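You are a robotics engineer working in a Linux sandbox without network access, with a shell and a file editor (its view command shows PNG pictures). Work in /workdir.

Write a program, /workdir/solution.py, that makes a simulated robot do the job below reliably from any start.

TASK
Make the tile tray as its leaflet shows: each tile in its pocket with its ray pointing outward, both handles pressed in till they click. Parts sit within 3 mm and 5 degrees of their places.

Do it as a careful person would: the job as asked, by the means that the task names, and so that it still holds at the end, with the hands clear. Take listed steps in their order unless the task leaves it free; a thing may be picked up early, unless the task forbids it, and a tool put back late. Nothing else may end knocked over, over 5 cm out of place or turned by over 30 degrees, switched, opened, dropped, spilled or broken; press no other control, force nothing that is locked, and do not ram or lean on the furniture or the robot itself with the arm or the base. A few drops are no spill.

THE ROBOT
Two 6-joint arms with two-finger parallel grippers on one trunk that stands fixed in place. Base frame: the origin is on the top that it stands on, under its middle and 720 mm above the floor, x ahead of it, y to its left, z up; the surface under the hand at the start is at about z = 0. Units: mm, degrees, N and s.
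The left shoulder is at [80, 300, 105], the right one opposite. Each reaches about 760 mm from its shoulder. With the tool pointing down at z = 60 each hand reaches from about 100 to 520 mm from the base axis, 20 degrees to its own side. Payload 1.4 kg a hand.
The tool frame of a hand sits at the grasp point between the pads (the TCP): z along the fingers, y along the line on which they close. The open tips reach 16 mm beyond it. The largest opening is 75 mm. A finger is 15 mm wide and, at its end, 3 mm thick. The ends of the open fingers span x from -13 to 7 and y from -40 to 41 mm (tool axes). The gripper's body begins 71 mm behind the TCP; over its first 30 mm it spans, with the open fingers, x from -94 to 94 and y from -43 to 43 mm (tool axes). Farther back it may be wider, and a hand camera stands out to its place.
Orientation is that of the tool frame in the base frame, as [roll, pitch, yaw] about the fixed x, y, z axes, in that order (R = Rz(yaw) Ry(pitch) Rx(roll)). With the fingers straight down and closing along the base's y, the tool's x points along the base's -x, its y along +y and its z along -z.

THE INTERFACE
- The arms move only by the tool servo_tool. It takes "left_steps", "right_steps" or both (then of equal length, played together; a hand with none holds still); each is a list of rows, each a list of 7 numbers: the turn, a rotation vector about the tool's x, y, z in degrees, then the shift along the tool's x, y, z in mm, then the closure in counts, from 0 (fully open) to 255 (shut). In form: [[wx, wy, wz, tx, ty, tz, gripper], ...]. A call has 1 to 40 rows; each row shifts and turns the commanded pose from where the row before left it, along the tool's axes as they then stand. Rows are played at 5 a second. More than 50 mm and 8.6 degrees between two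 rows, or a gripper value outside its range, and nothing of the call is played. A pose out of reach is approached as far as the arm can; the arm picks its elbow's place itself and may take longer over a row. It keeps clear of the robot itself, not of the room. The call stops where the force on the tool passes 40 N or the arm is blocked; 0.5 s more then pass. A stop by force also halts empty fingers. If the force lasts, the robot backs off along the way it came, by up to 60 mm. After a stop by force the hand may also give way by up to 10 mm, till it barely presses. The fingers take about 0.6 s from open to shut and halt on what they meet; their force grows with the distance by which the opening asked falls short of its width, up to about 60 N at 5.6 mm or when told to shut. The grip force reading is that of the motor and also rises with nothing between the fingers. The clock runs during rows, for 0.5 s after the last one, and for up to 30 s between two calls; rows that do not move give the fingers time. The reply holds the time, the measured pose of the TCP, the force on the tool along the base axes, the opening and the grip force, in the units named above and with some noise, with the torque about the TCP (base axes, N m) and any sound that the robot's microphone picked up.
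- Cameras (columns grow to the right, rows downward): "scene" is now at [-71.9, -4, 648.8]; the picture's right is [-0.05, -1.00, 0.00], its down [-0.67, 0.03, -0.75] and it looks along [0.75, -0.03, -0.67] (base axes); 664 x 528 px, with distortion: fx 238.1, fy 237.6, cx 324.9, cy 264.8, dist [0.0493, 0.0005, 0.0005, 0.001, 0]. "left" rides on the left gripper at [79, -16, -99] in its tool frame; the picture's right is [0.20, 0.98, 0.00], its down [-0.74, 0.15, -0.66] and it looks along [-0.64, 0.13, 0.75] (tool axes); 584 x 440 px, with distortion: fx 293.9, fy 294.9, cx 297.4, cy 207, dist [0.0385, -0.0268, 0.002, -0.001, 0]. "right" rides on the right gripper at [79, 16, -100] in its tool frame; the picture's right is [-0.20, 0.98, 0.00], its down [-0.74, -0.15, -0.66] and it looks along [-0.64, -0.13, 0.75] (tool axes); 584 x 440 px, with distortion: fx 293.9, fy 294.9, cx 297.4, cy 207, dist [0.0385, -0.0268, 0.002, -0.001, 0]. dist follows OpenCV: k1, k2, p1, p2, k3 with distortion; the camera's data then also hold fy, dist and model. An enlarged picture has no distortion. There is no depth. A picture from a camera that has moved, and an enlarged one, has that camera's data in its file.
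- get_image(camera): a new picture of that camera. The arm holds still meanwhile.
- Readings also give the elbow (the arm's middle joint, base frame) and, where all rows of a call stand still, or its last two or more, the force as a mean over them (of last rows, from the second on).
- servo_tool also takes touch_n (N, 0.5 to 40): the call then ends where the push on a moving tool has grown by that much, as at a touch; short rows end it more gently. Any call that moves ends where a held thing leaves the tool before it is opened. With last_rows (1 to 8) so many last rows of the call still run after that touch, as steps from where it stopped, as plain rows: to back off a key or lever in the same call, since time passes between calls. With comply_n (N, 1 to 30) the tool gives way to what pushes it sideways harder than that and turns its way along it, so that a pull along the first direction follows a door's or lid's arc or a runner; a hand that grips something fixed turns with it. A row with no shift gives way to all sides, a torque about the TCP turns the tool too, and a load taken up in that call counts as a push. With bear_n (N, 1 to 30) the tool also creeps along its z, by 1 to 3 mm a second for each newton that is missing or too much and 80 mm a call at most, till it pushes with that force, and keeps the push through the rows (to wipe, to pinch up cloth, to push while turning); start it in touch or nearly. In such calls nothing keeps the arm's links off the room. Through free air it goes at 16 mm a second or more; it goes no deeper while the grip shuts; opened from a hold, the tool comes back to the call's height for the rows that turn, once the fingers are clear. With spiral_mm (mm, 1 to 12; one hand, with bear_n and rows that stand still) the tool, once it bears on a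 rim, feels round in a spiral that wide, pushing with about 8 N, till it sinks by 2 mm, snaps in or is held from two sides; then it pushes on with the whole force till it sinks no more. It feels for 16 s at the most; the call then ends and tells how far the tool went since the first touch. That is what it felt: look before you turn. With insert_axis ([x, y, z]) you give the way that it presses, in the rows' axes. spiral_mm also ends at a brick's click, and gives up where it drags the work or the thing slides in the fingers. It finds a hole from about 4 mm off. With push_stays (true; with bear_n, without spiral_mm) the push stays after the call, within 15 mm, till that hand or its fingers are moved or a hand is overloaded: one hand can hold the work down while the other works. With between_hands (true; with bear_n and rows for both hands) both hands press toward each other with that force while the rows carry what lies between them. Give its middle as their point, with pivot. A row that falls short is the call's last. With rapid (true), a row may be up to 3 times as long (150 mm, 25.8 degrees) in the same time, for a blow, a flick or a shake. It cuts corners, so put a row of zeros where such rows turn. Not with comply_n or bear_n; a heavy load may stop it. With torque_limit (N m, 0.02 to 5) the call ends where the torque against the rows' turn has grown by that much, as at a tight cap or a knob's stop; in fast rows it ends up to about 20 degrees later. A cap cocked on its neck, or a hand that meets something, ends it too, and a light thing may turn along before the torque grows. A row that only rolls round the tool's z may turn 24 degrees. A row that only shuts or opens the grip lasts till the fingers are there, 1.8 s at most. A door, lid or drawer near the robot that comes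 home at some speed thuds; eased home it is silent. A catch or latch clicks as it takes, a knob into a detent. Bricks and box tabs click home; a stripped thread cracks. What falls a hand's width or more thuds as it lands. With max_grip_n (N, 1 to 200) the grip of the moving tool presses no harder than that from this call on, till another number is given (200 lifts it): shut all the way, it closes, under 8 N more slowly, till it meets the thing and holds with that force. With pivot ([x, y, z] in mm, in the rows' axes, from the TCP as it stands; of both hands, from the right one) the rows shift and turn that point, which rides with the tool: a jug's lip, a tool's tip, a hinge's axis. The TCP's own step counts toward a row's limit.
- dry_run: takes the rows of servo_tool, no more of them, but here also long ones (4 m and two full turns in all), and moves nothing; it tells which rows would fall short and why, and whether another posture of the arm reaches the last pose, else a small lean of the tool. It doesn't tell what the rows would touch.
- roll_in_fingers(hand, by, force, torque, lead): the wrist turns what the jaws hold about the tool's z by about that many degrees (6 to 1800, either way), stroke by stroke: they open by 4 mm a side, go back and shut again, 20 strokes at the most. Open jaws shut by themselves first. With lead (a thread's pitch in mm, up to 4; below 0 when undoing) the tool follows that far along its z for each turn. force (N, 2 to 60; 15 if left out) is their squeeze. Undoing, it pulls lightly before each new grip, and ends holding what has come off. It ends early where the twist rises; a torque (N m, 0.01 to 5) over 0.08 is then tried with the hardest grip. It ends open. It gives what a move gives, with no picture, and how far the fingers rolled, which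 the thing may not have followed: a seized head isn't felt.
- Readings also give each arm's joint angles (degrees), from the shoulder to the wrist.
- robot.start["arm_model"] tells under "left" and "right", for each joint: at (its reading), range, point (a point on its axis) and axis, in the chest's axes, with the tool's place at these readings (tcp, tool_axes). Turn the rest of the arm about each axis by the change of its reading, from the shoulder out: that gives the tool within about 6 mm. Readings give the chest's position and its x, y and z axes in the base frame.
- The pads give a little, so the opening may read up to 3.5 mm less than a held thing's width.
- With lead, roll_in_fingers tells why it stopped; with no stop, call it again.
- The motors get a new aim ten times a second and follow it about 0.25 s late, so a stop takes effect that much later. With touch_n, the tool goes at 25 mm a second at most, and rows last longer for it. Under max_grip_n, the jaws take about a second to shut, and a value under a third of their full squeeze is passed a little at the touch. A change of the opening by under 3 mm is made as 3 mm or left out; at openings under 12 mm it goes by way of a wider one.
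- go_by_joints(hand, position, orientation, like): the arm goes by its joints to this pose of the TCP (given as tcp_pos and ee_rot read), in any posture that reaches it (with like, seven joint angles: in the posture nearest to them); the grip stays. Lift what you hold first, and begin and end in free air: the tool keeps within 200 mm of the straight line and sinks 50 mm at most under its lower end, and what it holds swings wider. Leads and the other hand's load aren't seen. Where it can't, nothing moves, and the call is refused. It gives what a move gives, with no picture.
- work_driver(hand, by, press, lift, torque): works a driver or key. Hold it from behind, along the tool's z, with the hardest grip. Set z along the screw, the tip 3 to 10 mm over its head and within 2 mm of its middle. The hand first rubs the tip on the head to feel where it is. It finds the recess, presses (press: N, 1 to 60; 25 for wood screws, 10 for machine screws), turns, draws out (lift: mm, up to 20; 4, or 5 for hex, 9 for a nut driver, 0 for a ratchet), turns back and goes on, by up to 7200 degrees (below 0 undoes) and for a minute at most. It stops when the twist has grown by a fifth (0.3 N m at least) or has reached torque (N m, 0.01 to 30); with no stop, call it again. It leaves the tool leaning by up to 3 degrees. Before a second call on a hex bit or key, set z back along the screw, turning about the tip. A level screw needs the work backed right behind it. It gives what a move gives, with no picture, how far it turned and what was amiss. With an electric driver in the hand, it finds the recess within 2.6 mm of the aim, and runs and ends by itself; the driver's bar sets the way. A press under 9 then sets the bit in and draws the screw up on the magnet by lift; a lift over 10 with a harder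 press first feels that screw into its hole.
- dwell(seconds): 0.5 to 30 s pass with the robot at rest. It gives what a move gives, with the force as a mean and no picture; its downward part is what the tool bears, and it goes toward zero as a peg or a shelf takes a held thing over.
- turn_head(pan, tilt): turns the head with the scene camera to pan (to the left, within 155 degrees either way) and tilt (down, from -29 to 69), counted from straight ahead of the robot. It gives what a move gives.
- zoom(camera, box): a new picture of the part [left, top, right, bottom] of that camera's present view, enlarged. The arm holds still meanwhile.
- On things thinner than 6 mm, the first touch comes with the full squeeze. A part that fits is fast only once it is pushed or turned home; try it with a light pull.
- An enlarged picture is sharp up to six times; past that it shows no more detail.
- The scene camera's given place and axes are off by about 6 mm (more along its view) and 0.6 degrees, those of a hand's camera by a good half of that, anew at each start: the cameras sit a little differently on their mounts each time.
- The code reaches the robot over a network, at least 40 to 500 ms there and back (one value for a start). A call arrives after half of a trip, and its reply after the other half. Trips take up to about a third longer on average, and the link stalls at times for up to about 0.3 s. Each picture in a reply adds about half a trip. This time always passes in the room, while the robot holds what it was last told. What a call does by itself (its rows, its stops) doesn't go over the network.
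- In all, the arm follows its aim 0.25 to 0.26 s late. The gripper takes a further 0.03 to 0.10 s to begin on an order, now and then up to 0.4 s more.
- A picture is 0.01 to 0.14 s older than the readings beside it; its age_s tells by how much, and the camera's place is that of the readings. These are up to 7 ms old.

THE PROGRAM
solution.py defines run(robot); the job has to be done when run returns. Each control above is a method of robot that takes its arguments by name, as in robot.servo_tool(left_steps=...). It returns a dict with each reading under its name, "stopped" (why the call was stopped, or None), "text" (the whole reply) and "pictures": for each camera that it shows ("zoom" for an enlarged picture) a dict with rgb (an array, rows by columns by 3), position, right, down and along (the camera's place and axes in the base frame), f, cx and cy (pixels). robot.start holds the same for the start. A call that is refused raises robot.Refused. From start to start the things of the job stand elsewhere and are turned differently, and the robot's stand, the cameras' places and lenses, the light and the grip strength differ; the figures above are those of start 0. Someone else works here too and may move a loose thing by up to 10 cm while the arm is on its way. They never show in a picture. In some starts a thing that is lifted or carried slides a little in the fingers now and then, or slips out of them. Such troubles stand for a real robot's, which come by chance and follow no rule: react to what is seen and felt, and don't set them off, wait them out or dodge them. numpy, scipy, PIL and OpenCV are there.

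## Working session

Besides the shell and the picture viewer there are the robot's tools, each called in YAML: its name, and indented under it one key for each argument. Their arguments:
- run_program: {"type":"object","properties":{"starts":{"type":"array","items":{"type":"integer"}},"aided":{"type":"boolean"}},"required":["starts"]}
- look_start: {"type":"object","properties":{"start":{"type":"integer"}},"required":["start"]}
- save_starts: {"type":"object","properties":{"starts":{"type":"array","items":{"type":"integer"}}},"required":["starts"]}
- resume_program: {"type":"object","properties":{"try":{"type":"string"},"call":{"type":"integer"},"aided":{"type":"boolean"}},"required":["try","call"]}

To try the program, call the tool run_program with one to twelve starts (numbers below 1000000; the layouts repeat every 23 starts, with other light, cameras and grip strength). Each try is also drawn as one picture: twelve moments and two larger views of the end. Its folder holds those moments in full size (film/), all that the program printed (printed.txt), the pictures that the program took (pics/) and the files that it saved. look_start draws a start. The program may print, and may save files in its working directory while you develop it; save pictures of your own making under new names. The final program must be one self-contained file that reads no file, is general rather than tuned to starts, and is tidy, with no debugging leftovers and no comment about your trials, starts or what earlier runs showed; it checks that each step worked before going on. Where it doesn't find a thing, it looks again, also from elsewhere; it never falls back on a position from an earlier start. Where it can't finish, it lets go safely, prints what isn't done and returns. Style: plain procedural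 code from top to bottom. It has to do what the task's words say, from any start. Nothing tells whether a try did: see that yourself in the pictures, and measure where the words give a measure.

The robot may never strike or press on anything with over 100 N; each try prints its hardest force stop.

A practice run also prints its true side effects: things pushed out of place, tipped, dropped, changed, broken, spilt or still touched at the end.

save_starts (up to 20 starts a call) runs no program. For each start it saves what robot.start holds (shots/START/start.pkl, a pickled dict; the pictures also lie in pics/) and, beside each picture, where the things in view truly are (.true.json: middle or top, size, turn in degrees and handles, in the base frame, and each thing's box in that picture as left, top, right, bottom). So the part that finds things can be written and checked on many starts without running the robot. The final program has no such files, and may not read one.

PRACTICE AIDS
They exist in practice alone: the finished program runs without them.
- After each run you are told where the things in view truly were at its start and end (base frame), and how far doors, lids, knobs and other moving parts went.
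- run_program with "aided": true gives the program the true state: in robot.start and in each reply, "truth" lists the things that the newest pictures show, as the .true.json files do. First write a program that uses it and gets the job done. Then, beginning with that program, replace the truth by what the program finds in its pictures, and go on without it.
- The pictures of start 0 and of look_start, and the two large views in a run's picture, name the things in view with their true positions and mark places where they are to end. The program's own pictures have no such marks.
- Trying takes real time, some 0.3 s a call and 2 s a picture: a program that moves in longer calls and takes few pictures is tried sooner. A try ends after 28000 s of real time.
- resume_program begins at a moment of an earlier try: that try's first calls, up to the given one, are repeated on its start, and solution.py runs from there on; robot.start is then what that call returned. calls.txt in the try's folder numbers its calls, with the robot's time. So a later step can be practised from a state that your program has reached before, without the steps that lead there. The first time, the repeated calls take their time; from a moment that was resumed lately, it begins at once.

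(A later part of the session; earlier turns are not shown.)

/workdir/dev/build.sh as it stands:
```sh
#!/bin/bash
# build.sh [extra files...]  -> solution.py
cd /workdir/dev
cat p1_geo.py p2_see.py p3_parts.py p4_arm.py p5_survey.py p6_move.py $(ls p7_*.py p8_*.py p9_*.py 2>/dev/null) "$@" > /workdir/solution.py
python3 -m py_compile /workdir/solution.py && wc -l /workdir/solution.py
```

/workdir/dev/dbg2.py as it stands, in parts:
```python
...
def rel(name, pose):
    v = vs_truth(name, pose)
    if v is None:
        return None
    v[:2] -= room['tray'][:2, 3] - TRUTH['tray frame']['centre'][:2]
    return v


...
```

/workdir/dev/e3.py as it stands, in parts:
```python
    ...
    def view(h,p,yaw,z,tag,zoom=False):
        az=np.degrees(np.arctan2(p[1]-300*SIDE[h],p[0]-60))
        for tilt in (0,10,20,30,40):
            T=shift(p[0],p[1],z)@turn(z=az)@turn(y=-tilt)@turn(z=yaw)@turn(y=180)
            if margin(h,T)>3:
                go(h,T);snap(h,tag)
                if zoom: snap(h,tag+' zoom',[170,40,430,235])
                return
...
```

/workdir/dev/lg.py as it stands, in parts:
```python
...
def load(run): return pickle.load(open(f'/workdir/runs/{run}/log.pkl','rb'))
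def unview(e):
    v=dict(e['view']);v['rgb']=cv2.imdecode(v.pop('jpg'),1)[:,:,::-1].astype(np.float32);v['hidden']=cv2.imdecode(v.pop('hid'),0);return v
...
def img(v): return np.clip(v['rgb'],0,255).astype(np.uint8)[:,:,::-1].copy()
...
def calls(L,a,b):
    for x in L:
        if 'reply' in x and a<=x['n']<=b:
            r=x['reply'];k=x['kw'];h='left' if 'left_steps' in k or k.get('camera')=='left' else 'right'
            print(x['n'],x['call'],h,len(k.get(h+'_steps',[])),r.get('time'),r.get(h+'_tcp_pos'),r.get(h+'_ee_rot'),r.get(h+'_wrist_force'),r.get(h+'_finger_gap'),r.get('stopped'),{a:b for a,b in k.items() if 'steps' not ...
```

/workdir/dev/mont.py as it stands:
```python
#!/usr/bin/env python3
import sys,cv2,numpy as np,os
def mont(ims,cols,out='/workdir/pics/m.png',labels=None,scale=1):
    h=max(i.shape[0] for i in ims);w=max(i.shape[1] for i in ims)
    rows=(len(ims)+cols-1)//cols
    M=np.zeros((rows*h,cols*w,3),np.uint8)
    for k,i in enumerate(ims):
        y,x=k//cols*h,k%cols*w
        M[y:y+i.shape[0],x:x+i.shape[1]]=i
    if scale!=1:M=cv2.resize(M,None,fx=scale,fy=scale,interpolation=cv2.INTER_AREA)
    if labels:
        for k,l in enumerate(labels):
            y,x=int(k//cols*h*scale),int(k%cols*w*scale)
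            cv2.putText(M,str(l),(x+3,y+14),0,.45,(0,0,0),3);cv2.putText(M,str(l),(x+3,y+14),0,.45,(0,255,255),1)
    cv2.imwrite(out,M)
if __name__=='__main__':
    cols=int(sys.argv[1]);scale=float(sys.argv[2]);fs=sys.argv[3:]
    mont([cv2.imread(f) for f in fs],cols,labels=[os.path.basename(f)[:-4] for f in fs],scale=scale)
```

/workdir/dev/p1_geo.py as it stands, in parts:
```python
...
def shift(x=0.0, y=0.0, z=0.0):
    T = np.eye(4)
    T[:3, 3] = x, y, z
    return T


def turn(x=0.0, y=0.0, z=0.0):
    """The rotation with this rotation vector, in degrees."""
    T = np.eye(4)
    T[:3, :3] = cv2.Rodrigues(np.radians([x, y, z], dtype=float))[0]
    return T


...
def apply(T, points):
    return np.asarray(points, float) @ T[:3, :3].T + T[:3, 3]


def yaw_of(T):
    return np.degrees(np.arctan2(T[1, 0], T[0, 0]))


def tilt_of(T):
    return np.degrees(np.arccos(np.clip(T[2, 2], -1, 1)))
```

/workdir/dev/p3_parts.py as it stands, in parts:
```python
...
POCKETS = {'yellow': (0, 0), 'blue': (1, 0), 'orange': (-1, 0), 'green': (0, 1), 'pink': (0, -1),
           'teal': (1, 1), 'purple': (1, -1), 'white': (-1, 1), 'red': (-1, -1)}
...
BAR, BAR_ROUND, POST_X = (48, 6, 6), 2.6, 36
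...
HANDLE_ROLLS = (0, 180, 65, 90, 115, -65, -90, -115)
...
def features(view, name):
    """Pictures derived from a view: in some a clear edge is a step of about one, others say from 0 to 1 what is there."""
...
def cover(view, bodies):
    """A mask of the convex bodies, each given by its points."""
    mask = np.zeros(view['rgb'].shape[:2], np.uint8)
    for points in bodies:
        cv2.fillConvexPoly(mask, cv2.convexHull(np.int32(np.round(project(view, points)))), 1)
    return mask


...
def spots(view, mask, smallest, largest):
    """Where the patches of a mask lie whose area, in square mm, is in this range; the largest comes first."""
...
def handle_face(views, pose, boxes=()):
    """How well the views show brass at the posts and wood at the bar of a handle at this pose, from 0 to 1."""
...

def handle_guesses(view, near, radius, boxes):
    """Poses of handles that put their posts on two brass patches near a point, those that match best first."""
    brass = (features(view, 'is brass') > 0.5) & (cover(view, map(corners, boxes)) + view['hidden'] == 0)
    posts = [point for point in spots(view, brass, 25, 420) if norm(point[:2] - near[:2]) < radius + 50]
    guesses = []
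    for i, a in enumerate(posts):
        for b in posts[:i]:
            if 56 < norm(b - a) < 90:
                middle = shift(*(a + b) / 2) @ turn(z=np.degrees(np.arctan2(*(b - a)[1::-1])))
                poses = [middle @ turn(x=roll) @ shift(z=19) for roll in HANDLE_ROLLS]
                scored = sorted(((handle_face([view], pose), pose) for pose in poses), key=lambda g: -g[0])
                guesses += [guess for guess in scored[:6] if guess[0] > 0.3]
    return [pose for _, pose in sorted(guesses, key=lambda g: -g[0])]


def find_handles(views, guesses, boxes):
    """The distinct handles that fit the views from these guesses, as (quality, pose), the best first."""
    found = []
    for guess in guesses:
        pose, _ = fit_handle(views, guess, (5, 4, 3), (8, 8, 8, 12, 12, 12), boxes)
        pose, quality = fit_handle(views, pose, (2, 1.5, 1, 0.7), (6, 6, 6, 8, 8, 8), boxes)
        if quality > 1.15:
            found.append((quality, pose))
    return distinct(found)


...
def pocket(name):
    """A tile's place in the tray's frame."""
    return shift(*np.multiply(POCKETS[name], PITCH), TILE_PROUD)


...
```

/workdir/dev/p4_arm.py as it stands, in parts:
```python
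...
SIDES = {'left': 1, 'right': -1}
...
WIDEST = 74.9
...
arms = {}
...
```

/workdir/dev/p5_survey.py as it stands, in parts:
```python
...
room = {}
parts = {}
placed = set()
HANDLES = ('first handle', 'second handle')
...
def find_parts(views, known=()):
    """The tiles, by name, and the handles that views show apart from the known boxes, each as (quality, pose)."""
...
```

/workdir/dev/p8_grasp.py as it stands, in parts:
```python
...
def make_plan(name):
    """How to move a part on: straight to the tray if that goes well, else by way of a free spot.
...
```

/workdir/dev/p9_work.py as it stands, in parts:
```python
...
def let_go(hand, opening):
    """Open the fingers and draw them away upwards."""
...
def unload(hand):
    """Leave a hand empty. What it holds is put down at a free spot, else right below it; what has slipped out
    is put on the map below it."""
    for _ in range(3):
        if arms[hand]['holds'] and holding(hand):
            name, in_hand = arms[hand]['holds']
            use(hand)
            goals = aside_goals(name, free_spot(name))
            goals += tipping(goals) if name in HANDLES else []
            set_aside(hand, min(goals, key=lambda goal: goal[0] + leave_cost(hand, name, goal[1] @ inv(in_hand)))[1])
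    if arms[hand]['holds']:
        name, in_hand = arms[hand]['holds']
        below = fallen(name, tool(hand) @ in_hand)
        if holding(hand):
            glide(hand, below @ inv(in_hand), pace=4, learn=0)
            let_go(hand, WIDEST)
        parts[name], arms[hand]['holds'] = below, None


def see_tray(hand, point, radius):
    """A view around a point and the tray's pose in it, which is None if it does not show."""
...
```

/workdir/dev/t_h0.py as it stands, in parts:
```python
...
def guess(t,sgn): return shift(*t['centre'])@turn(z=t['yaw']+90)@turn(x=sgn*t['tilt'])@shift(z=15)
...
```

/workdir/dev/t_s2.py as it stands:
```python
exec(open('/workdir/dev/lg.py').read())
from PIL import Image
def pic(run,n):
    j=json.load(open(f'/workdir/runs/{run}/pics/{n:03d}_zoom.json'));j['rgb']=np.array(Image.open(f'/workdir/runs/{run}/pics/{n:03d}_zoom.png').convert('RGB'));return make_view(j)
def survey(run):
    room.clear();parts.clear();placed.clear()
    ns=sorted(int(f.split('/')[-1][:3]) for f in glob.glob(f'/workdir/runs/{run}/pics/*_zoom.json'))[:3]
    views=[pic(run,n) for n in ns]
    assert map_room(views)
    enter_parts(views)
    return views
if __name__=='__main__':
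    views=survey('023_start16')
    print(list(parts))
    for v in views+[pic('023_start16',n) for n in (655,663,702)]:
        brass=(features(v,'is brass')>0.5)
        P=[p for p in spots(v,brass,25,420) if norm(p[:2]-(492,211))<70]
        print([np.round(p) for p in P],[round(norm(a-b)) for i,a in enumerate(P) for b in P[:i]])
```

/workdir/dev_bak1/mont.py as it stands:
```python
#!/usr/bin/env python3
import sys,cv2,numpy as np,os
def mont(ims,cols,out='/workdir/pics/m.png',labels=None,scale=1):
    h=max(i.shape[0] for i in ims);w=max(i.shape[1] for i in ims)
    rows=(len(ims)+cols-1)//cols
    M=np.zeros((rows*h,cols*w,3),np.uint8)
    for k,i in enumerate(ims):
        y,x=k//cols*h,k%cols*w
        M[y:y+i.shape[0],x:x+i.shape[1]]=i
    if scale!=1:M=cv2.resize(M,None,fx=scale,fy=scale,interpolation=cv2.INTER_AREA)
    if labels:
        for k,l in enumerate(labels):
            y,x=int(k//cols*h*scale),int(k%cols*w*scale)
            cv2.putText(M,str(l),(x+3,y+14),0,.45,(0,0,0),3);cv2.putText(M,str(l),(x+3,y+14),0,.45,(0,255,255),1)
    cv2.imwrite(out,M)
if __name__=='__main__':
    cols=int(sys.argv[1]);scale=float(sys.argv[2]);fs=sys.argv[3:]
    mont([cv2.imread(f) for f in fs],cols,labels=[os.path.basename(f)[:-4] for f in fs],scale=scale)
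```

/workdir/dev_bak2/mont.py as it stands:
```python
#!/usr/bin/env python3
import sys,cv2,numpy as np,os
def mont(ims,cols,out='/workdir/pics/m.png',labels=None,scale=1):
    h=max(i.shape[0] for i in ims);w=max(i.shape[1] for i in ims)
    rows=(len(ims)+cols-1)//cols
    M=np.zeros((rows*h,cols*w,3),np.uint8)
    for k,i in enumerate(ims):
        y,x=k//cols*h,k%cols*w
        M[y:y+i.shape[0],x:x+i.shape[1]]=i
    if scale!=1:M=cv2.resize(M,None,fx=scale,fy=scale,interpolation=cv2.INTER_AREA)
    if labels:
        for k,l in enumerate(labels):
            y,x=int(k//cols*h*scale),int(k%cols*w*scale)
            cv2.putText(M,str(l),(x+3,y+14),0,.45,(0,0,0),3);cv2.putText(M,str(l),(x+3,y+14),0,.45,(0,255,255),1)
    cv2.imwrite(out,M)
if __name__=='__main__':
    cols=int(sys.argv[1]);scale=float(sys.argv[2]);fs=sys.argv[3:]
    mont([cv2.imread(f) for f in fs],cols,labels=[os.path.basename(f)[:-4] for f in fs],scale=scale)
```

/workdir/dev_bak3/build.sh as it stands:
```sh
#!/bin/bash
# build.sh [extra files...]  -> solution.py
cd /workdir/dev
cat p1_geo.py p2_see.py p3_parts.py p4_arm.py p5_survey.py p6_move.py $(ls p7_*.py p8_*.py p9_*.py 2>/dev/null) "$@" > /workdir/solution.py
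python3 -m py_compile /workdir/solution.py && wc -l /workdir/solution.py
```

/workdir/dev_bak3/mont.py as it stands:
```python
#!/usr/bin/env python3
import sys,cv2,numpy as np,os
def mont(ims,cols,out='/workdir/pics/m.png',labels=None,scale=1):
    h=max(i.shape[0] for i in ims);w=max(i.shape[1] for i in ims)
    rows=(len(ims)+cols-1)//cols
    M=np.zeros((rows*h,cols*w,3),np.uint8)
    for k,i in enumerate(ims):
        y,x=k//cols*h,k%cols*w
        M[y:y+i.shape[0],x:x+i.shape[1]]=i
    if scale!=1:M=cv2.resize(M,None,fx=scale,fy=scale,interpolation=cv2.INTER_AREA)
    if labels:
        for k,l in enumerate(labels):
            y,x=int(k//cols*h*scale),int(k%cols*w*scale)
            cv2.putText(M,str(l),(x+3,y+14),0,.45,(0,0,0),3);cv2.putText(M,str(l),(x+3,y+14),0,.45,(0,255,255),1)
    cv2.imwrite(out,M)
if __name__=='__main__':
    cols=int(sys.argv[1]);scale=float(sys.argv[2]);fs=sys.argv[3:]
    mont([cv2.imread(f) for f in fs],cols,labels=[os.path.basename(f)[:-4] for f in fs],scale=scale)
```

```bash
cd /workdir/dev
python3 - <<'E'
s=open('p3_parts.py').read()
old=s[s.index("def handle_guesses("):s.index("def find_handles(")]
new='''def post_lines(view, a, b):
    """Frames midway between two points that a view shows, with x through both, if they may be a handle's posts: as
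    they lie, and moved along the lines of sight to the slope at which they are the right way apart."""
    ups = [(point - view['pose'][:3, 3]) / (point[2] - view['pose'][2, 3]) for point in (a, b)]
    ends = {rise: (a - rise * ups[0], b + rise * ups[1]) for rise in range(-16, 17, 4)}
    off = {rise: abs(norm(q - p) - 2 * POST_X) for rise, (p, q) in ends.items()}
    slope = min(off, key=lambda rise: off[rise] + 0.6 * abs(rise))
    return [shift(*(p + q) / 2) @ turn(z=np.degrees(np.arctan2(*(q - p)[1::-1])))
            @ turn(y=np.degrees(np.arcsin((p - q)[2] / norm(q - p))))
            for rise, (p, q) in ends.items() if rise in (0, slope) and off[rise] < (8 if rise else 17)]


def handle_guesses(view, near, radius, boxes):
    """Poses of handles that put their posts on two brass patches near a point, those that match best first."""
    brass = (features(view, 'is brass') > 0.5) & (cover(view, map(corners, boxes)) + view['hidden'] == 0)
    posts = [point for point in spots(view, brass, 25, 420) if norm(point[:2] - near[:2]) < radius + 50]
    guesses = []
    for middle in (line for i, a in enumerate(posts) for b in posts[:i] for line in post_lines(view, a, b)):
        poses = [middle @ turn(x=roll) @ shift(z=19) for roll in HANDLE_ROLLS]
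        scored = sorted(((handle_face([view], pose), pose) for pose in poses), key=lambda g: -g[0])
        guesses += [guess for guess in scored[:6] if guess[0] > 0.3]
    return [pose for _, pose in sorted(guesses, key=lambda g: -g[0])]


'''
open('p3_parts.py','w').write(s.replace(old,new))
E
cat > t_s3.py <<'E'
import sys
src=open('/workdir/dev/t_s2.py').read().split("if __name__")[0]
if sys.argv[1]=='old': src=src.replace("exec(open('/workdir/dev/lg.py').read())","exec(open('/workdir/dev/lg.py').read().replace('dev/p[0-9]','dev_bak4/p[0-9]'))")
exec(src)
def truth(s):
    th={}
    for f in glob.glob(f'/workdir/shots/{s%23}/pics/000_*.true.json'):
        for t in json.load(open(f))['things']: th[(t['name'],tuple(t['centre']))]=t
    return list(th.values())
for d in sorted(glob.glob('/workdir/runs/02[23]_start*')):
    run=d.split('/')[-1];s=int(run.split('start')[1]);t0=time.process_time()
    views=survey(run);T=truth(s)
    tiles,hs=find_parts(views)
    tr=[t['centre'] for t in T if t['name']=='tray frame'];o=np.r_[room['tray'][:2,3]-tr[0][:2],0] if tr else np.zeros(3)
    out=[]
    for q,p in hs:
        c=apply(p,(0,0,-15))-o
        t=min((t for t in T if 'handle' in t['name']),key=lambda t:norm(c-t['centre']))
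        out.append(f"q{q:.2f} d{np.round(c-t['centre'])} tilt{tilt_of(p)-t['tilt']:.0f} slope{np.degrees(np.arcsin(p[2,0])):.0f}")
    print(s,s%23,len(tiles),len(hs),out,round(time.process_time()-t0),flush=True)
E
(OMP_NUM_THREADS=1 python3 t_s3.py old > /tmp/s3old.txt 2>&1 &) ; OMP_NUM_THREADS=1 timeout 560 python3 t_s3.py new > /tmp/s3new.txt 2>&1; cat /tmp/s3old.txt; echo; cat /tmp/s3new.txt
```

```text
24 1 9 2 ['q1.83 d[11. -7. -7.] tilt2 slope-0', 'q1.80 d[1. 1. 0.] tilt-0 slope0'] 16
25 2 9 2 ['q1.89 d[-4. -0.  4.] tilt3 slope9', 'q1.84 d[ 7.  4. -4.] tilt3 slope-1'] 17
26 3 9 2 ['q1.93 d[-11.  -0.  16.] tilt-1 slope2', 'q1.92 d[-5. -2.  7.] tilt2 slope1'] 16
27 4 9 2 ['q1.91 d[-8. -1.  9.] tilt-3 slope-2', 'q1.86 d[ 6.  1. -6.] tilt2 slope-10'] 16
28 5 9 2 ['q1.79 d[-6.  2. 11.] tilt6 slope-3', 'q1.63 d[-11.   1.  -0.] tilt2 slope1'] 20
30 7 9 2 ['q1.99 d[-4. -1.  6.] tilt1 slope1', 'q1.67 d[-3. -0.  3.] tilt-1 slope-1'] 18
32 9 9 2 ['q1.90 d[-10.   4.  16.] tilt-2 slope2', 'q1.75 d[3. 3. 3.] tilt26 slope4'] 18
34 11 9 2 ['q1.74 d[ 1. -1. -1.] tilt-4 slope0', 'q1.45 d[-4. -1.  5.] tilt0 slope-0'] 16
46 0 9 2 ['q1.74 d[ 7.  1. -3.] tilt25 slope-0', 'q1.68 d[ 7.  2. -9.] tilt-2 slope1'] 17
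52 6 7 2 ['q1.85 d[-1.  6.  2.] tilt-5 slope-0', 'q1.63 d[ 5.  9. -4.] tilt1 slope-0'] 13
54 8 9 2 ['q1.89 d[ 3.  3. -3.] tilt-0 slope-0', 'q1.82 d[-3.  0.  5.] tilt-2 slope-1'] 17
56 10 9 2 ['q1.90 d[-4. -0.  5.] tilt1 slope-0', 'q1.87 d[3. 2. 0.] tilt9 slope1'] 15
12 12 9 2 ['q1.84 d[ 7.  1. -7.] tilt2 slope-2', 'q1.82 d[-6.  0.  8.] tilt4 slope-3'] 16
13 13 9 2 ['q1.91 d[-3. -1.  3.] tilt-0 slope-0', 'q1.29 d[-6. -2.  0.] tilt-26 slope-2'] 16
14 14 9 1 ['q1.77 d[1. 0. 1.] tilt-0 slope-0'] 17
15 15 9 2 ['q1.96 d[-8. -4.  5.] tilt1 slope0', 'q1.83 d[ 1.  1. -7.] tilt1 slope-1'] 15
16 16 9 1 ['q1.89 d[ 3. -0. -3.] tilt-1 slope-0'] 19
17 17 9 2 ['q1.93 d[-4. -1.  6.] tilt1 slope-0', 'q1.70 d[-4.  1.  2.] tilt-4 slope4'] 16
18 18 9 2 ['q1.79 d[1. 1. 1.] tilt6 slope-1', 'q1.77 d[-2.  5.  2.] tilt-1 slope-1'] 16
19 19 9 2 ['q1.93 d[-2.  5.  1.] tilt7 slope9', 'q1.88 d[10. -0. -6.] tilt1 slope-1'] 17
20 20 9 2 ['q1.93 d[-4.  0.  4.] tilt-2 slope1', 'q1.76 d[-5. -1.  6.] tilt1 slope0'] 18
21 21 9 2 ['q1.79 d[-1.  0.  5.] tilt0 slope0', 'q1.75 d[-7.  0.  3.] tilt-0 slope-0'] 14
22 22 9 2 ['q1.98 d[-6. -1.  6.] tilt-0 slope0', 'q1.94 d[-5. -1.  6.] tilt-2 slope0'] 13

24 1 9 2 ['q1.83 d[11. -7. -7.] tilt2 slope-0', 'q1.80 d[1. 1. 0.] tilt-0 slope0'] 16
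25 2 9 2 ['q1.89 d[-3. -0.  4.] tilt3 slope9', 'q1.84 d[ 7.  4. -4.] tilt3 slope-1'] 17
26 3 9 2 ['q1.93 d[-11.  -0.  16.] tilt-1 slope2', 'q1.92 d[-5. -2.  7.] tilt2 slope1'] 16
27 4 9 2 ['q1.91 d[-8. -1.  9.] tilt-3 slope-2', 'q1.89 d[ 3. -1. -5.] tilt3 slope10'] 16
28 5 9 2 ['q1.79 d[-6.  2. 11.] tilt6 slope-3', 'q1.63 d[-11.   1.  -0.] tilt2 slope1'] 20
30 7 9 2 ['q1.99 d[-4. -1.  6.] tilt1 slope1', 'q1.67 d[-3. -0.  3.] tilt-1 slope-1'] 18
32 9 9 2 ['q1.90 d[-10.   4.  16.] tilt-2 slope2', 'q1.75 d[3. 3. 3.] tilt26 slope4'] 18
34 11 9 2 ['q1.74 d[ 1. -1. -1.] tilt-4 slope0', 'q1.45 d[-4. -1.  5.] tilt0 slope-0'] 16
46 0 9 2 ['q1.74 d[ 7.  1. -3.] tilt25 slope-0', 'q1.68 d[ 7.  2. -9.] tilt-2 slope1'] 17
52 6 7 2 ['q1.85 d[-1.  6.  2.] tilt-5 slope-0', 'q1.63 d[ 5.  9. -4.] tilt1 slope-0'] 13
54 8 9 2 ['q1.89 d[ 3.  3. -3.] tilt-0 slope-0', 'q1.82 d[-3.  0.  5.] tilt-2 slope-1'] 17
56 10 9 2 ['q1.90 d[-4. -0.  5.] tilt1 slope-0', 'q1.87 d[3. 2. 0.] tilt9 slope1'] 15
12 12 9 2 ['q1.84 d[ 7.  1. -7.] tilt2 slope-2', 'q1.82 d[-6.  0.  8.] tilt4 slope-3'] 16
13 13 9 2 ['q1.91 d[-3. -1.  3.] tilt-0 slope-0', 'q1.29 d[-6. -2.  0.] tilt-26 slope-2'] 16
14 14 9 2 ['q1.86 d[ 7. -6. -6.] tilt-1 slope17', 'q1.77 d[1. 0. 1.] tilt-0 slope-0'] 17
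15 15 9 2 ['q1.96 d[-8. -4.  5.] tilt1 slope0', 'q1.83 d[ 1.  1. -7.] tilt1 slope-1'] 15
16 16 9 2 ['q1.89 d[ 3. -0. -3.] tilt-1 slope-0', 'q1.88 d[ 8.  5. -3.] tilt-1 slope21'] 19
17 17 9 2 ['q1.93 d[-4. -1.  6.] tilt1 slope-0', 'q1.70 d[-4.  1.  2.] tilt-4 slope4'] 16
18 18 9 2 ['q1.79 d[1. 1. 1.] tilt6 slope-1', 'q1.77 d[-2.  5.  2.] tilt-1 slope-1'] 16
19 19 9 2 ['q1.93 d[-2.  5.  1.] tilt7 slope9', 'q1.88 d[10. -0. -6.] tilt1 slope-1'] 17
20 20 9 2 ['q1.93 d[-4.  0.  4.] tilt-2 slope1', 'q1.76 d[-5. -1.  6.] tilt1 slope0'] 18
21 21 9 2 ['q1.79 d[-1.  0.  5.] tilt0 slope0', 'q1.75 d[-7.  0.  3.] tilt-0 slope-0'] 14
22 22 9 2 ['q1.98 d[-6. -1.  6.] tilt-0 slope0', 'q1.94 d[-5. -1.  6.] tilt-2 slope0'] 13
```

```bash
cd /workdir/dev; cat > t_s4.py <<'E'
exec(open('/workdir/dev/t_s2.py').read().split("if __name__")[0])
for run in ('023_start16','023_start14'):
    survey(run)
    for h in SIDES: arms[h]=dict(error=np.zeros(12),mount=np.eye(4),opening=WIDEST,holds=None)
    print('leaflet',room['leaflet'][:3,3],yaw_of(room['leaflet']),'tray',room['tray'][:3,3])
    for n in POCKETS: parts[n]=room['tray']@pocket(n);placed.add(n)
    for n in HANDLES:
        t=time.time();p=make_plan(n)
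        print(run,n,parts[n][:3,3],round(yaw_of(parts[n])),round(tilt_of(parts[n])),p and (p['hand'],p['purpose'],round(p['cost'],1),p['opening'],p['grasp'][:3,3],round(180-tilt_of(p['start']@p['grasp'])),p['goal'][:3,3],round(yaw_of(p['goal']))),round(time.time()-t,1),'s')
survey('023_start16')
for n in (655,663,702,706,651):
    v=pic('023_start16',n)
    print(n,[(round(q,2),apply(p,(0,0,-15)),round(np.degrees(np.arcsin(p[2,0])))) for q,p in find_handles([v],handle_guesses(v,np.array([492,211]),60,[])[:6],[])])
E
python3 t_s4.py; cd ../runs/022_start52/pics; python3 /workdir/dev/mont.py 3 1 $(ls *_zoom.png | head -3); grep -n -E "survey|SEARCH" ../printed.txt
```

```text
leaflet [556.  -2.   0.] 0.0 tray [316. 142.  24.]
023_start16 first handle [484.59  21.98  16.38] -159 89 ('left', 'set aside', np.float64(12.3), 28, array([ 36.  , -13.97, -22.3 ]), 11, array([209.61, -66.  ,   6.  ]), 120) 0.1 s
023_start16 second handle [501.84 225.21  22.05] -163 83 ('left', 'set aside', np.float64(14.4), 40, array([-18.7 , -13.86,   0.  ]), 11, array([220., -48.,   6.]), 0) 0.1 s
leaflet [544.  26.   0.] 0.0 tray [296. 146.  24.]
023_start14 first handle [494.58 231.16  19.39] 161 94 ('left', 'set aside', np.float64(12.2), 40, array([ -6.7 , -13.86,   0.  ]), 13, array([220., -48.,   6.]), 0) 0.1 s
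023_start14 second handle [436.8   -2.24   7.9 ] 172 114 ('right', 'set aside', np.float64(10.0), 40, array([-36. , -13. , -18.5]), 24, array([212.29, -50.81,   6.  ]), 40) 0.2 s
655 [(np.float64(1.82), array([497.48, 211.82,  24.14]), 17)]
663 [(np.float64(1.77), array([490.93, 205.25,  19.04]), 16)]
702 [(np.float64(1.86), array([494.12, 207.51,  27.3 ]), 18)]
706 []
651 []
1:[8 16s] survey 9 missing ['pink', 'white']
98:[287 437s] SEARCH white [0. 0. 0.]
99:[297 456s] SEARCH done True
```

View /workdir/pics/m.png

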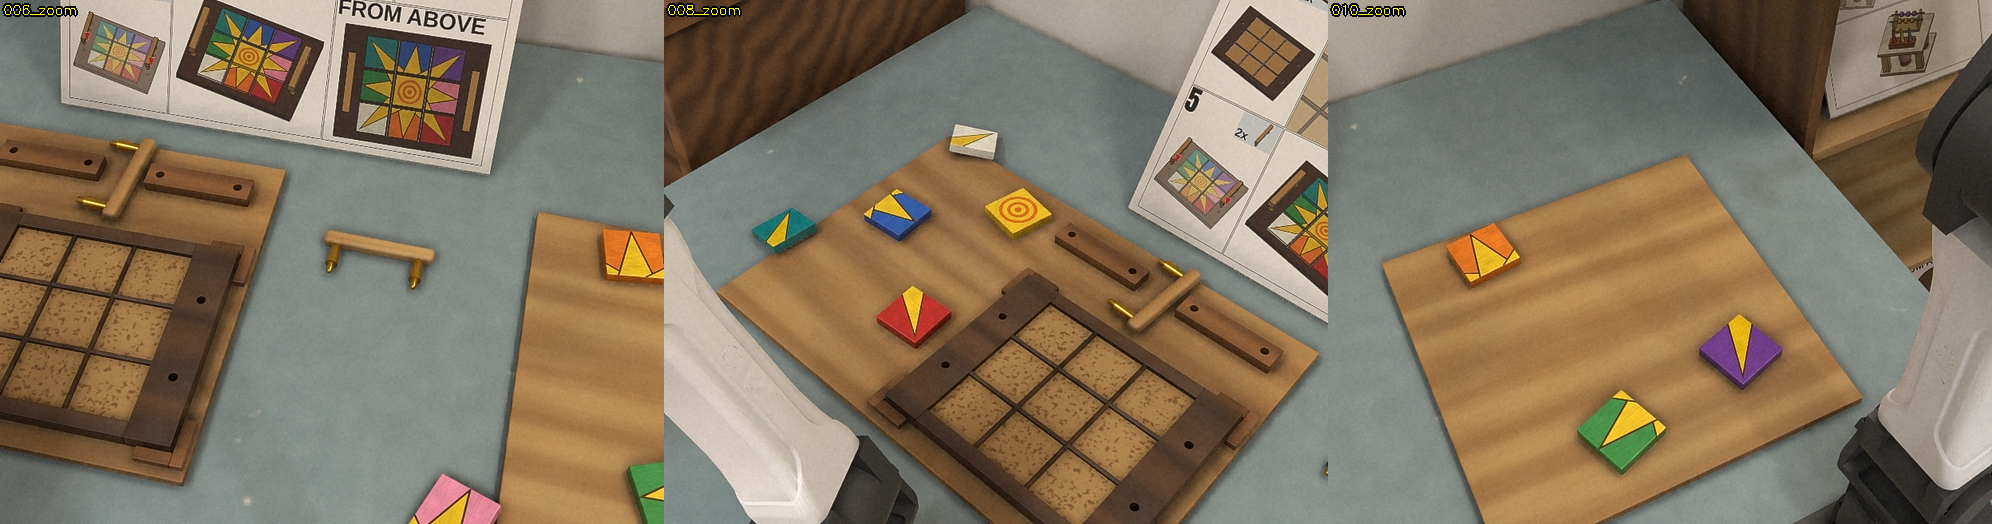

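```bash
cd /workdir; grep -E "UNLOAD|LIFT FAILED|TAKE FAILED|NOT IN PLACE|SEARCH [a-z]+ .*\[|STOPPED|thud|RESTATE" runs/022_start*/printed.txt | cut -c1-190; cd dev; cat > t_leaf.py <<'E'
exec(open('/workdir/dev/t_s2.py').read().split("if __name__")[0])
import pickle
ims=[];labs=[]
for s in range(12,23):
    run=f'023_start{s}'
    ns=sorted(int(f.split('/')[-1][:3]) for f in glob.glob(f'/workdir/runs/{run}/pics/*_zoom.json'))[:3]
    im=cv2.imread(f'/workdir/runs/{run}/pics/{ns[0]:03d}_zoom.png')[:200]
    ims.append(im);labs.append(s)
mont(ims,3,labels=labs)
E
python3 t_leaf.py
```

```text
runs/022_start24/printed.txt:[366 594s] TAKE FAILED red 75.0
runs/022_start25/printed.txt:[182 323s] TAKE FAILED green 74.9
runs/022_start25/printed.txt:[186 332s] SEARCH green [219.9 -45.   10. ]
runs/022_start25/printed.txt:[244 469s] RESTATE left
runs/022_start25/printed.txt:[246 472s] TAKE FAILED pink 74.9
runs/022_start27/printed.txt:[484 711s] TAKE FAILED second handle 39.7
runs/022_start30/printed.txt:[236 376s] UNLOAD left green 47.0
runs/022_start32/printed.txt:[140 235s] NOT IN PLACE blue (1.79, array([ 0.1, -0.1,  0.2, -0.4,  0.2,  0. ])) truth (array([3. , 0. , 2.6]), -1.0, 6)
runs/022_start32/printed.txt:[145 240s] NOT IN PLACE blue (1.88, array([ 0. , -0. , -0.2,  0. , -0.6,  0.1])) truth (array([3. , 0. , 2.6]), -1.0, 6)
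runs/022_start34/printed.txt:[130 211s] TAKE FAILED orange 74.9
runs/022_start34/printed.txt:[133 213s] SEARCH orange [222.2  17.3  10.1]
runs/022_start34/printed.txt:[367 550s] SEARCH white [ 466.7 -112.3   20.5]
runs/022_start46/printed.txt:[220 368s] STOPPED stopped in row 5 (left hand): the held thing left the tool; the commanded pose is now the measured one
runs/022_start46/printed.txt:[220 368s] RESTATE left
runs/022_start46/printed.txt:[221 368s] RESTATE right
runs/022_start52/printed.txt:[24 50s] RESTATE left
runs/022_start52/printed.txt:[25 51s] RESTATE right
runs/022_start52/printed.txt:[258 405s] STOPPED stopped in row 6 (left hand): the held thing left the tool; the commanded pose is now the measured one
runs/022_start52/printed.txt:[258 405s] RESTATE left
runs/022_start52/printed.txt:[259 406s] RESTATE right
runs/022_start52/printed.txt:[260 407s] LIFT FAILED 0.0
runs/022_start52/printed.txt:[260 407s] UNLOAD left purple 0.0
runs/022_start52/printed.txt:[287 437s] SEARCH white [0. 0. 0.]
runs/022_start52/printed.txt:[311 490s] STOPPED stopped in row 6 (left hand): the held thing left the tool; the commanded pose is now the measured one
runs/022_start52/printed.txt:[311 490s] RESTATE left
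runs/022_start52/printed.txt:[312 491s] RESTATE right
runs/022_start52/printed.txt:[313 492s] LIFT FAILED 0.0
runs/022_start52/printed.txt:[313 492s] UNLOAD left white 0.0
runs/022_start52/printed.txt:[559 849s] NOT IN PLACE red (1.88, array([-0.1,  0.1,  0.6, -2.9, -0.1, -0.1])) truth (array([ 0. ,  0. , -0.4]), 0.0, 0)
runs/022_start52/printed.txt:[564 852s] NOT IN PLACE white (1.8, array([-1. , -0.2,  3. , -3.8, -0.6, -0.8])) truth (array([-1. ,  0. , -0.4]), 0.0, 0)
runs/022_start52/printed.txt:[592 872s] NOT IN PLACE red (1.87, array([-0. ,  0.1,  0.5, -2.8, -0.4, -0. ])) truth (array([ 0. ,  0. , -0.4]), 0.0, 0)
runs/022_start52/printed.txt:[595 882s] TAKE FAILED red 75.0
runs/022_start52/printed.txt:[600 888s] NOT IN PLACE red (1.86, array([-0.1,  0.1,  0.6, -2.9, -0.4, -0.1])) truth (array([ 0. ,  0. , -0.4]), 0.0, 0)
runs/022_start52/printed.txt:[603 896s] TAKE FAILED red 75.0
runs/022_start54/printed.txt:[155 310s] TAKE FAILED green 74.9
runs/022_start54/printed.txt:[293 554s] LIFT FAILED 38.6
runs/022_start54/printed.txt:[293 554s] UNLOAD right purple 38.6
runs/022_start54/printed.txt:[304 572s] STOPPED stopped in row 5 (right hand): the held thing left the tool; the commanded pose is now the measured one
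runs/022_start54/printed.txt:[304 572s] RESTATE left
runs/022_start54/printed.txt:[305 572s] RESTATE right
runs/022_start54/printed.txt:[306 574s] LIFT FAILED 0.0
runs/022_start54/printed.txt:[306 574s] UNLOAD right purple 0.0
runs/022_start54/printed.txt:[549 978s] STOPPED stopped in row 6 (right hand): the held thing left the tool; the commanded pose is now the measured one
runs/022_start54/printed.txt:[549 978s] RESTATE left
runs/022_start54/printed.txt:[550 979s] RESTATE right
runs/022_start54/printed.txt:[551 980s] LIFT FAILED 0.0
runs/022_start54/printed.txt:[551 980s] UNLOAD right second handle 0.0
runs/022_start56/printed.txt:[72 124s] TAKE FAILED blue 75.0
```

View /workdir/pics/m.png

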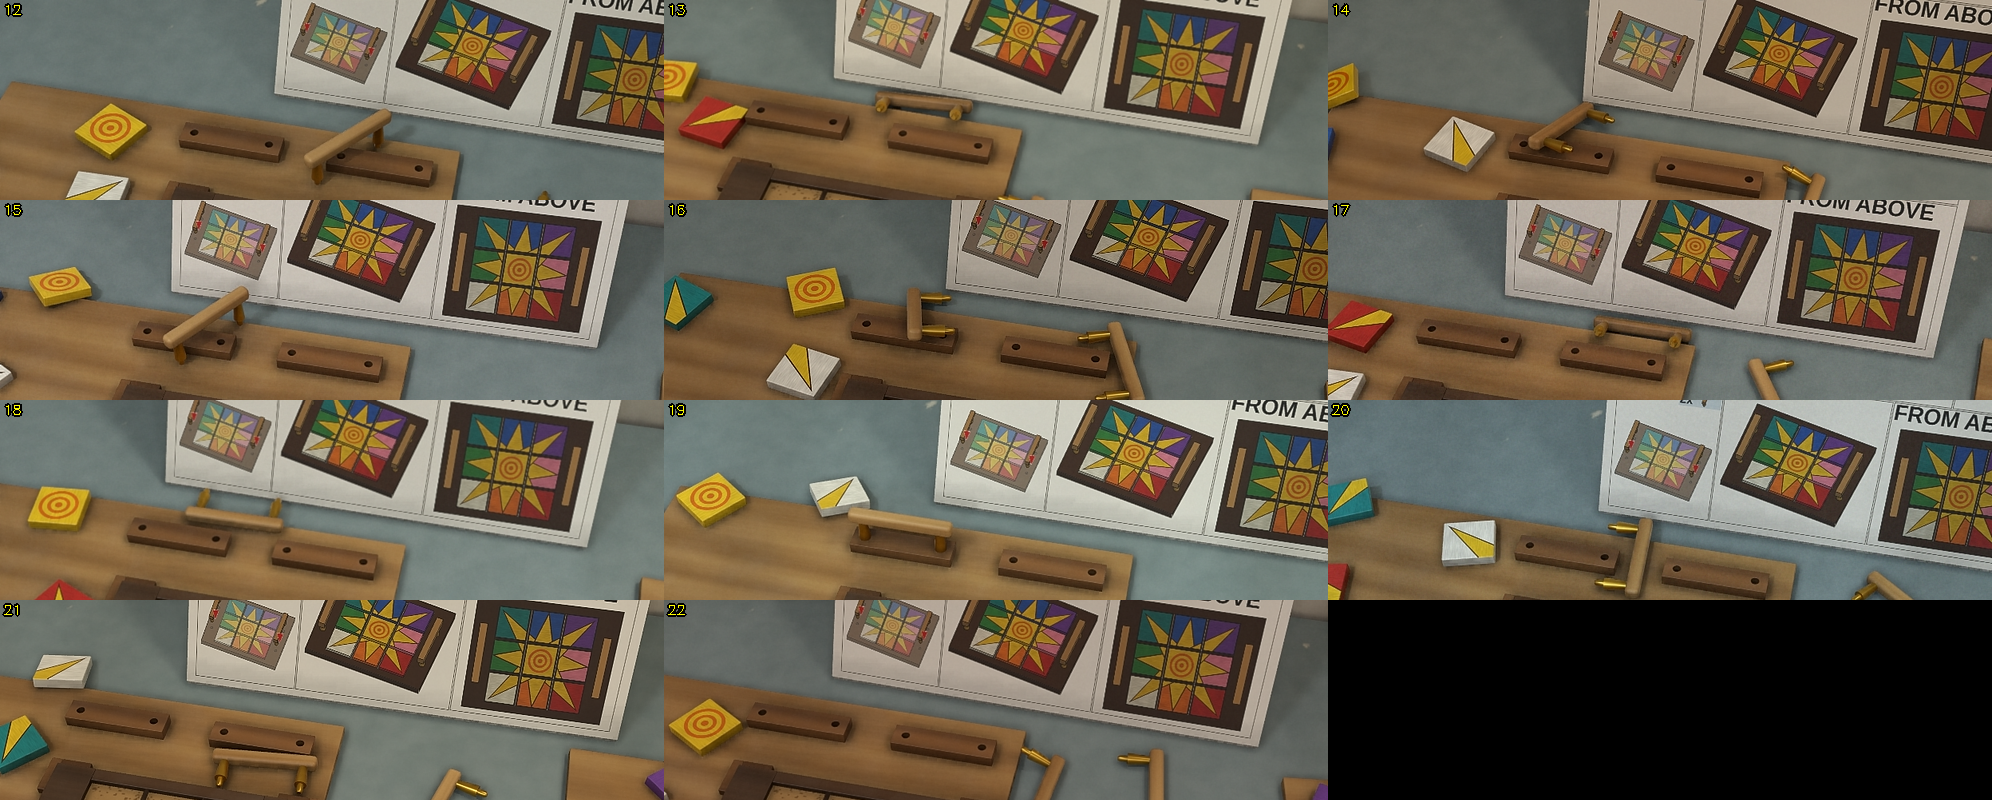

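```bash
cd /workdir; awk -F'[][ ]' '$2>=280 && $2<=335' runs/022_start54/printed.txt | cut -c1-200; echo; awk -F'[][ ]' '$2>=215 && $2<=240' runs/022_start46/printed.txt | cut -c1-200; cd dev; python3 - <<'E'
exec(open('/workdir/dev/lg.py').read())
L=load('022_start54');calls(L,288,300)
ims=[];lab=[]
for n in (288,295,296,298,300,308):
    e=[x for x in L if 'view' in x and x['n']<=n][-1];ims.append(img(unview(e)));lab.append(e['n'])
mont(ims,3,labels=lab)
E
```

```text
[282 534s] IN PLACE teal (1.82, array([ 0. , -0. , -0.2,  0.7, -0.4,  0. ])) truth (array([ 0. ,  1. , -0.4]), 0.0, 0)
[285 537s]   examine right purple [-6.3  0.1 -4.6  1.4  0.1]
[285 537s] plan purple [ 362.7 -314.9   19.9] yaw -111 tilt 0 ('right', 'set aside', 8.0, 70, array([0. , 1.5, 9.5]), 0)
[288 544s]   examine right purple [-6.4 -0.8 -4.7  1.1  0.2]
[292 552s]   grip True 47.1 [ 0.1  0.2 -0.3 -0.1 -0.1 -0.2]
[293 554s] LIFT FAILED 38.6
[293 554s] UNLOAD right purple 38.6
[296 556s]   examine right purple [-7.1  0.  -4.5  1.4  0.1]
[296 556s] plan purple [ 358.9 -317.    20. ] yaw -117 tilt 0 ('right', 'set aside', 8.0, 70, array([0. , 1.5, 9.5]), 0)
[299 563s]   examine right purple [-7.  -1.  -4.7  0.9  0.2]
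[303 570s]   grip True 47.1 [-0.4  0.6 -0.2  0.1 -0.1 -0.2]
[304 572s] STOPPED stopped in row 5 (right hand): the held thing left the tool; the commanded pose is now the measured one
[304 572s] RESTATE left
[305 572s] RESTATE right
[306 574s] LIFT FAILED 0.0
[306 574s] UNLOAD right purple 0.0
[309 577s]   examine right purple [-6.7 -1.1 -4.   1.4  0. ]
[309 577s] plan purple [ 357.3 -319.1   20. ] yaw -116 tilt 0 ('right', 'set aside', 8.0, 70, array([0. , 1.5, 9.5]), 0)
[312 585s]   examine right purple [-6.7 -1.1 -4.7  0.9  0.2]
[315 591s]   grip True 47.1 [-0.2 -0.1 -0.7 -0.1 -0.1 -0.3]
[320 602s]   let go; lag [-0.8  2.3  4.4  0.3  0.3  0.2]
[327 615s]   examine left purple [-1.2 -2.2  1.9 -0.4  0. ]
[327 615s] plan purple [219.8   1.8   9.9] yaw -0 tilt 0 ('left', 'fit', 2.0, 70, array([1.5, 0. , 9.5]), 0)
[330 623s]   examine left purple [-1.1 -2.4  1.2  0.1  0.1]
[333 629s]   grip True 47.1 [-0.5  0.7  0.1 -0.1 -0.1  0.1]

[217 363s]   measure [-2.2  1.1  0.3 -0.  -0.3 -0.2] slid [-0.  -0.1  0.3  0.   0.4 -0.1] off [-0.2  0.5  9.1  0.5 -0.   0.1] true [0.  1.  8.6]
[217 363s]   line_up True
[218 365s]   let go; lag [0.7 1.3 3.  0.4 0.2 0. ]
[220 368s] STOPPED stopped in row 5 (left hand): the held thing left the tool; the commanded pose is now the measured one
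[220 368s] RESTATE left
[221 368s] RESTATE right
[225 371s] IN PLACE green (1.81, array([-0. ,  0.1,  0.1, -0.5,  0.4, -0.1])) truth (array([ 1. ,  0. , -0.4]), -1.0, 0)
[229 378s]   examine right pink [-4.1 -0.3 -0.7  0.3  0.1]
[229 378s] plan pink [ 247.9 -226.3   20.3] yaw 155 tilt 0 ('right', 'set aside', 6.0, 70, array([-1.5,  0. ,  9.5]), 0)
[232 386s]   examine right pink [-4.   0.  -1.1  0.1  0.2]
[235 392s]   grip True 46.8 [ 0.3 -0.5 -0.2  0.2  0.  -0.3]
[240 402s]   let go; lag [-1.1  0.8  2.5  0.3  0.1  0.5]
288 zoom right 0 None None None None None None {}
289 servo_tool right 6 546.4 [380.5, -310.7, 40.4] [-179.8, -2.5, 156.5] [0.3, 0.5, 0.8] 69.9 None {}
290 servo_tool right 7 548.5 [379.2, -312.3, 39.6] [-179.7, -2.5, 156.6] [-0.6, 0.0, 1.0] 69.9 None {}
291 servo_tool right 5 550.3 [380.0, -312.0, 29.0] [-179.7, -2.6, 156.4] [-0.4, 0.2, 0.7] 69.9 None {}
292 servo_tool right 1 552.0 [379.5, -312.1, 28.1] [-179.7, -2.6, 156.4] [1.1, -0.4, 2.1] 47.1 None {}
293 servo_tool right 6 554.0 [377.4, -311.7, 68.0] [-179.6, -3.0, 156.4] [-0.7, 0.0, -0.9] 38.6 None {}
294 servo_tool right 5 555.8 [374.2, -311.1, 86.0] [179.4, -2.3, 174.6] [-0.8, -0.1, -0.6] 74.9 None {}
295 zoom right 0 None None None None None None {}
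296 zoom right 0 None None None None None None {}
297 servo_tool right 6 561.3 [376.1, -311.4, 78.7] [-179.6, -2.4, 151.2] [1.9, 0.4, 0.1] 74.9 None {}
298 servo_tool right 3 562.7 [376.1, -313.7, 65.5] [-179.9, -2.0, 150.7] [0.2, -0.5, 0.3] 74.9 None {}
299 zoom right 0 None None None None None None {}
300 servo_tool right 6 565.4 [376.4, -314.3, 41.2] [-179.5, -2.1, 150.8] [0.0, -0.3, 0.5] 69.7 None {}
```

View /workdir/pics/m.png

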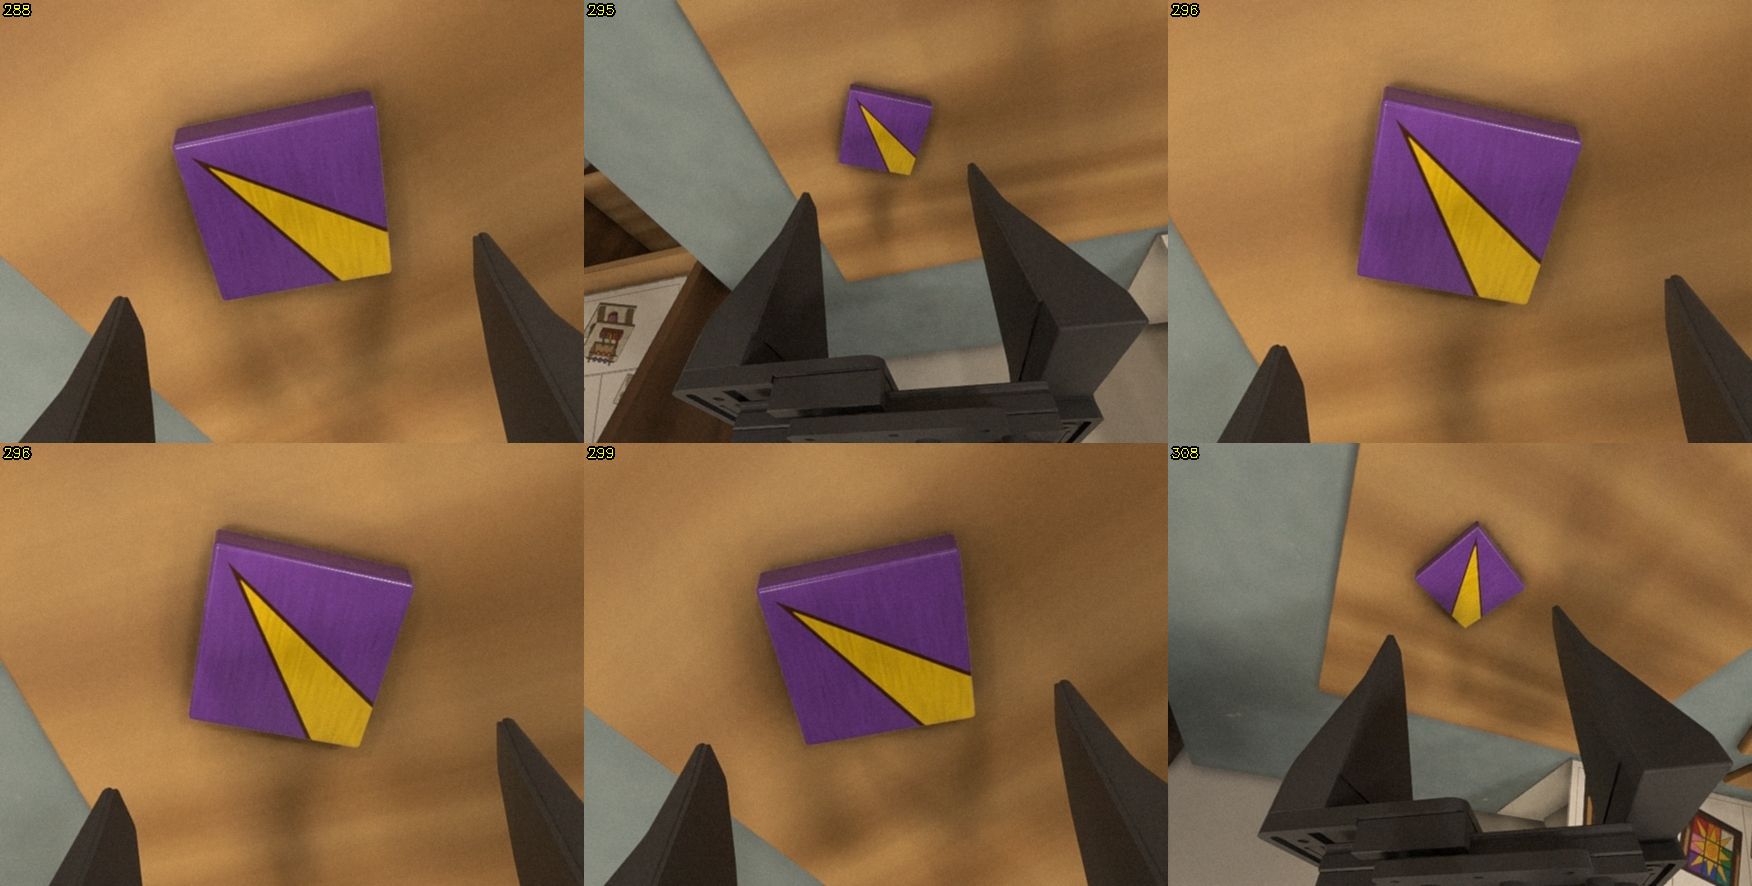

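```bash
cd /workdir/dev; python3 - <<'E'
s=open('p9_work.py').read()
old='''            let_go(hand, WIDEST)
        parts[name], arms[hand]['holds'] = below, None
'''
new='''            let_go(hand, WIDEST)
        else:
            print(f'Slipped from the {hand} hand: {name}')
        parts[name], arms[hand]['holds'] = below, None
'''
assert s.count(old)==1
open('p9_work.py','w').write(s.replace(old,new))
E
./build.sh; python3 /tmp/lint.py 2>&1 | tail; diff ../runs/023_start16/solution.py ../solution.py; mkdir -p ../dev_bak5; cp p*.py ../dev_bak5/
```

```text
1810 /workdir/solution.py
unused globals ['run'] dups []
restate unused {None} undefined set() shadows set()
send unused {None} undefined set() shadows set()
no doc: ['shift', 'rotvec', 'apply', 'yaw_of', 'tilt_of', 'make_view', 'project', 'sample', 'outline', 'circle', 'tray_outline', 'tile_outline', 'finger_outline', 'ramp', 'yellowness', 'corners', 'over_tray', 'posts_middle', 'distinct', 'shoulder', 'joints_for', 'read_pose', 'joints', 'tool', 'finger_gap', 'connect', 'set_grip', 'hand_points', 'part_boxes', 'loose_boxes', 'work_board', 'tray_box', 'held_boxes', 'swing_to', 'other', 'turned_like', 'tile_grasps', 'carry_over', 'clicked', 'run']
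long lines 26 0 126
481a482,493
> def post_lines(view, a, b):
>     """Frames midway between two points that a view shows, with x through both, if they may be a handle's posts: as
>     they lie, and moved along the lines of sight to the slope at which they are the right way apart."""
>     ups = [(point - view['pose'][:3, 3]) / (point[2] - view['pose'][2, 3]) for point in (a, b)]
>     ends = {rise: (a - rise * ups[0], b + rise * ups[1]) for rise in range(-16, 17, 4)}
>     off = {rise: abs(norm(q - p) - 2 * POST_X) for rise, (p, q) in ends.items()}
>     slope = min(off, key=lambda rise: off[rise] + 0.6 * abs(rise))
>     return [shift(*(p + q) / 2) @ turn(z=np.degrees(np.arctan2(*(q - p)[1::-1])))
>             @ turn(y=np.degrees(np.arcsin((p - q)[2] / norm(q - p))))
>             for rise, (p, q) in ends.items() if rise in (0, slope) and off[rise] < (8 if rise else 17)]
> 
> 
487,493c499,502
<     for i, a in enumerate(posts):
<         for b in posts[:i]:
<             if 56 < norm(b - a) < 90:
<                 middle = shift(*(a + b) / 2) @ turn(z=np.degrees(np.arctan2(*(b - a)[1::-1])))
<                 poses = [middle @ turn(x=roll) @ shift(z=19) for roll in HANDLE_ROLLS]
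<                 scored = sorted(((handle_face([view], pose), pose) for pose in poses), key=lambda g: -g[0])
<                 guesses += [guess for guess in scored[:6] if guess[0] > 0.3]
---
>     for middle in (line for i, a in enumerate(posts) for b in posts[:i] for line in post_lines(view, a, b)):
>         poses = [middle @ turn(x=roll) @ shift(z=19) for roll in HANDLE_ROLLS]
>         scored = sorted(((handle_face([view], pose), pose) for pose in poses), key=lambda g: -g[0])
>         guesses += [guess for guess in scored[:6] if guess[0] > 0.3]
1517a1527,1528
>         else:
>             print(f'Slipped from the {hand} hand: {name}')
```

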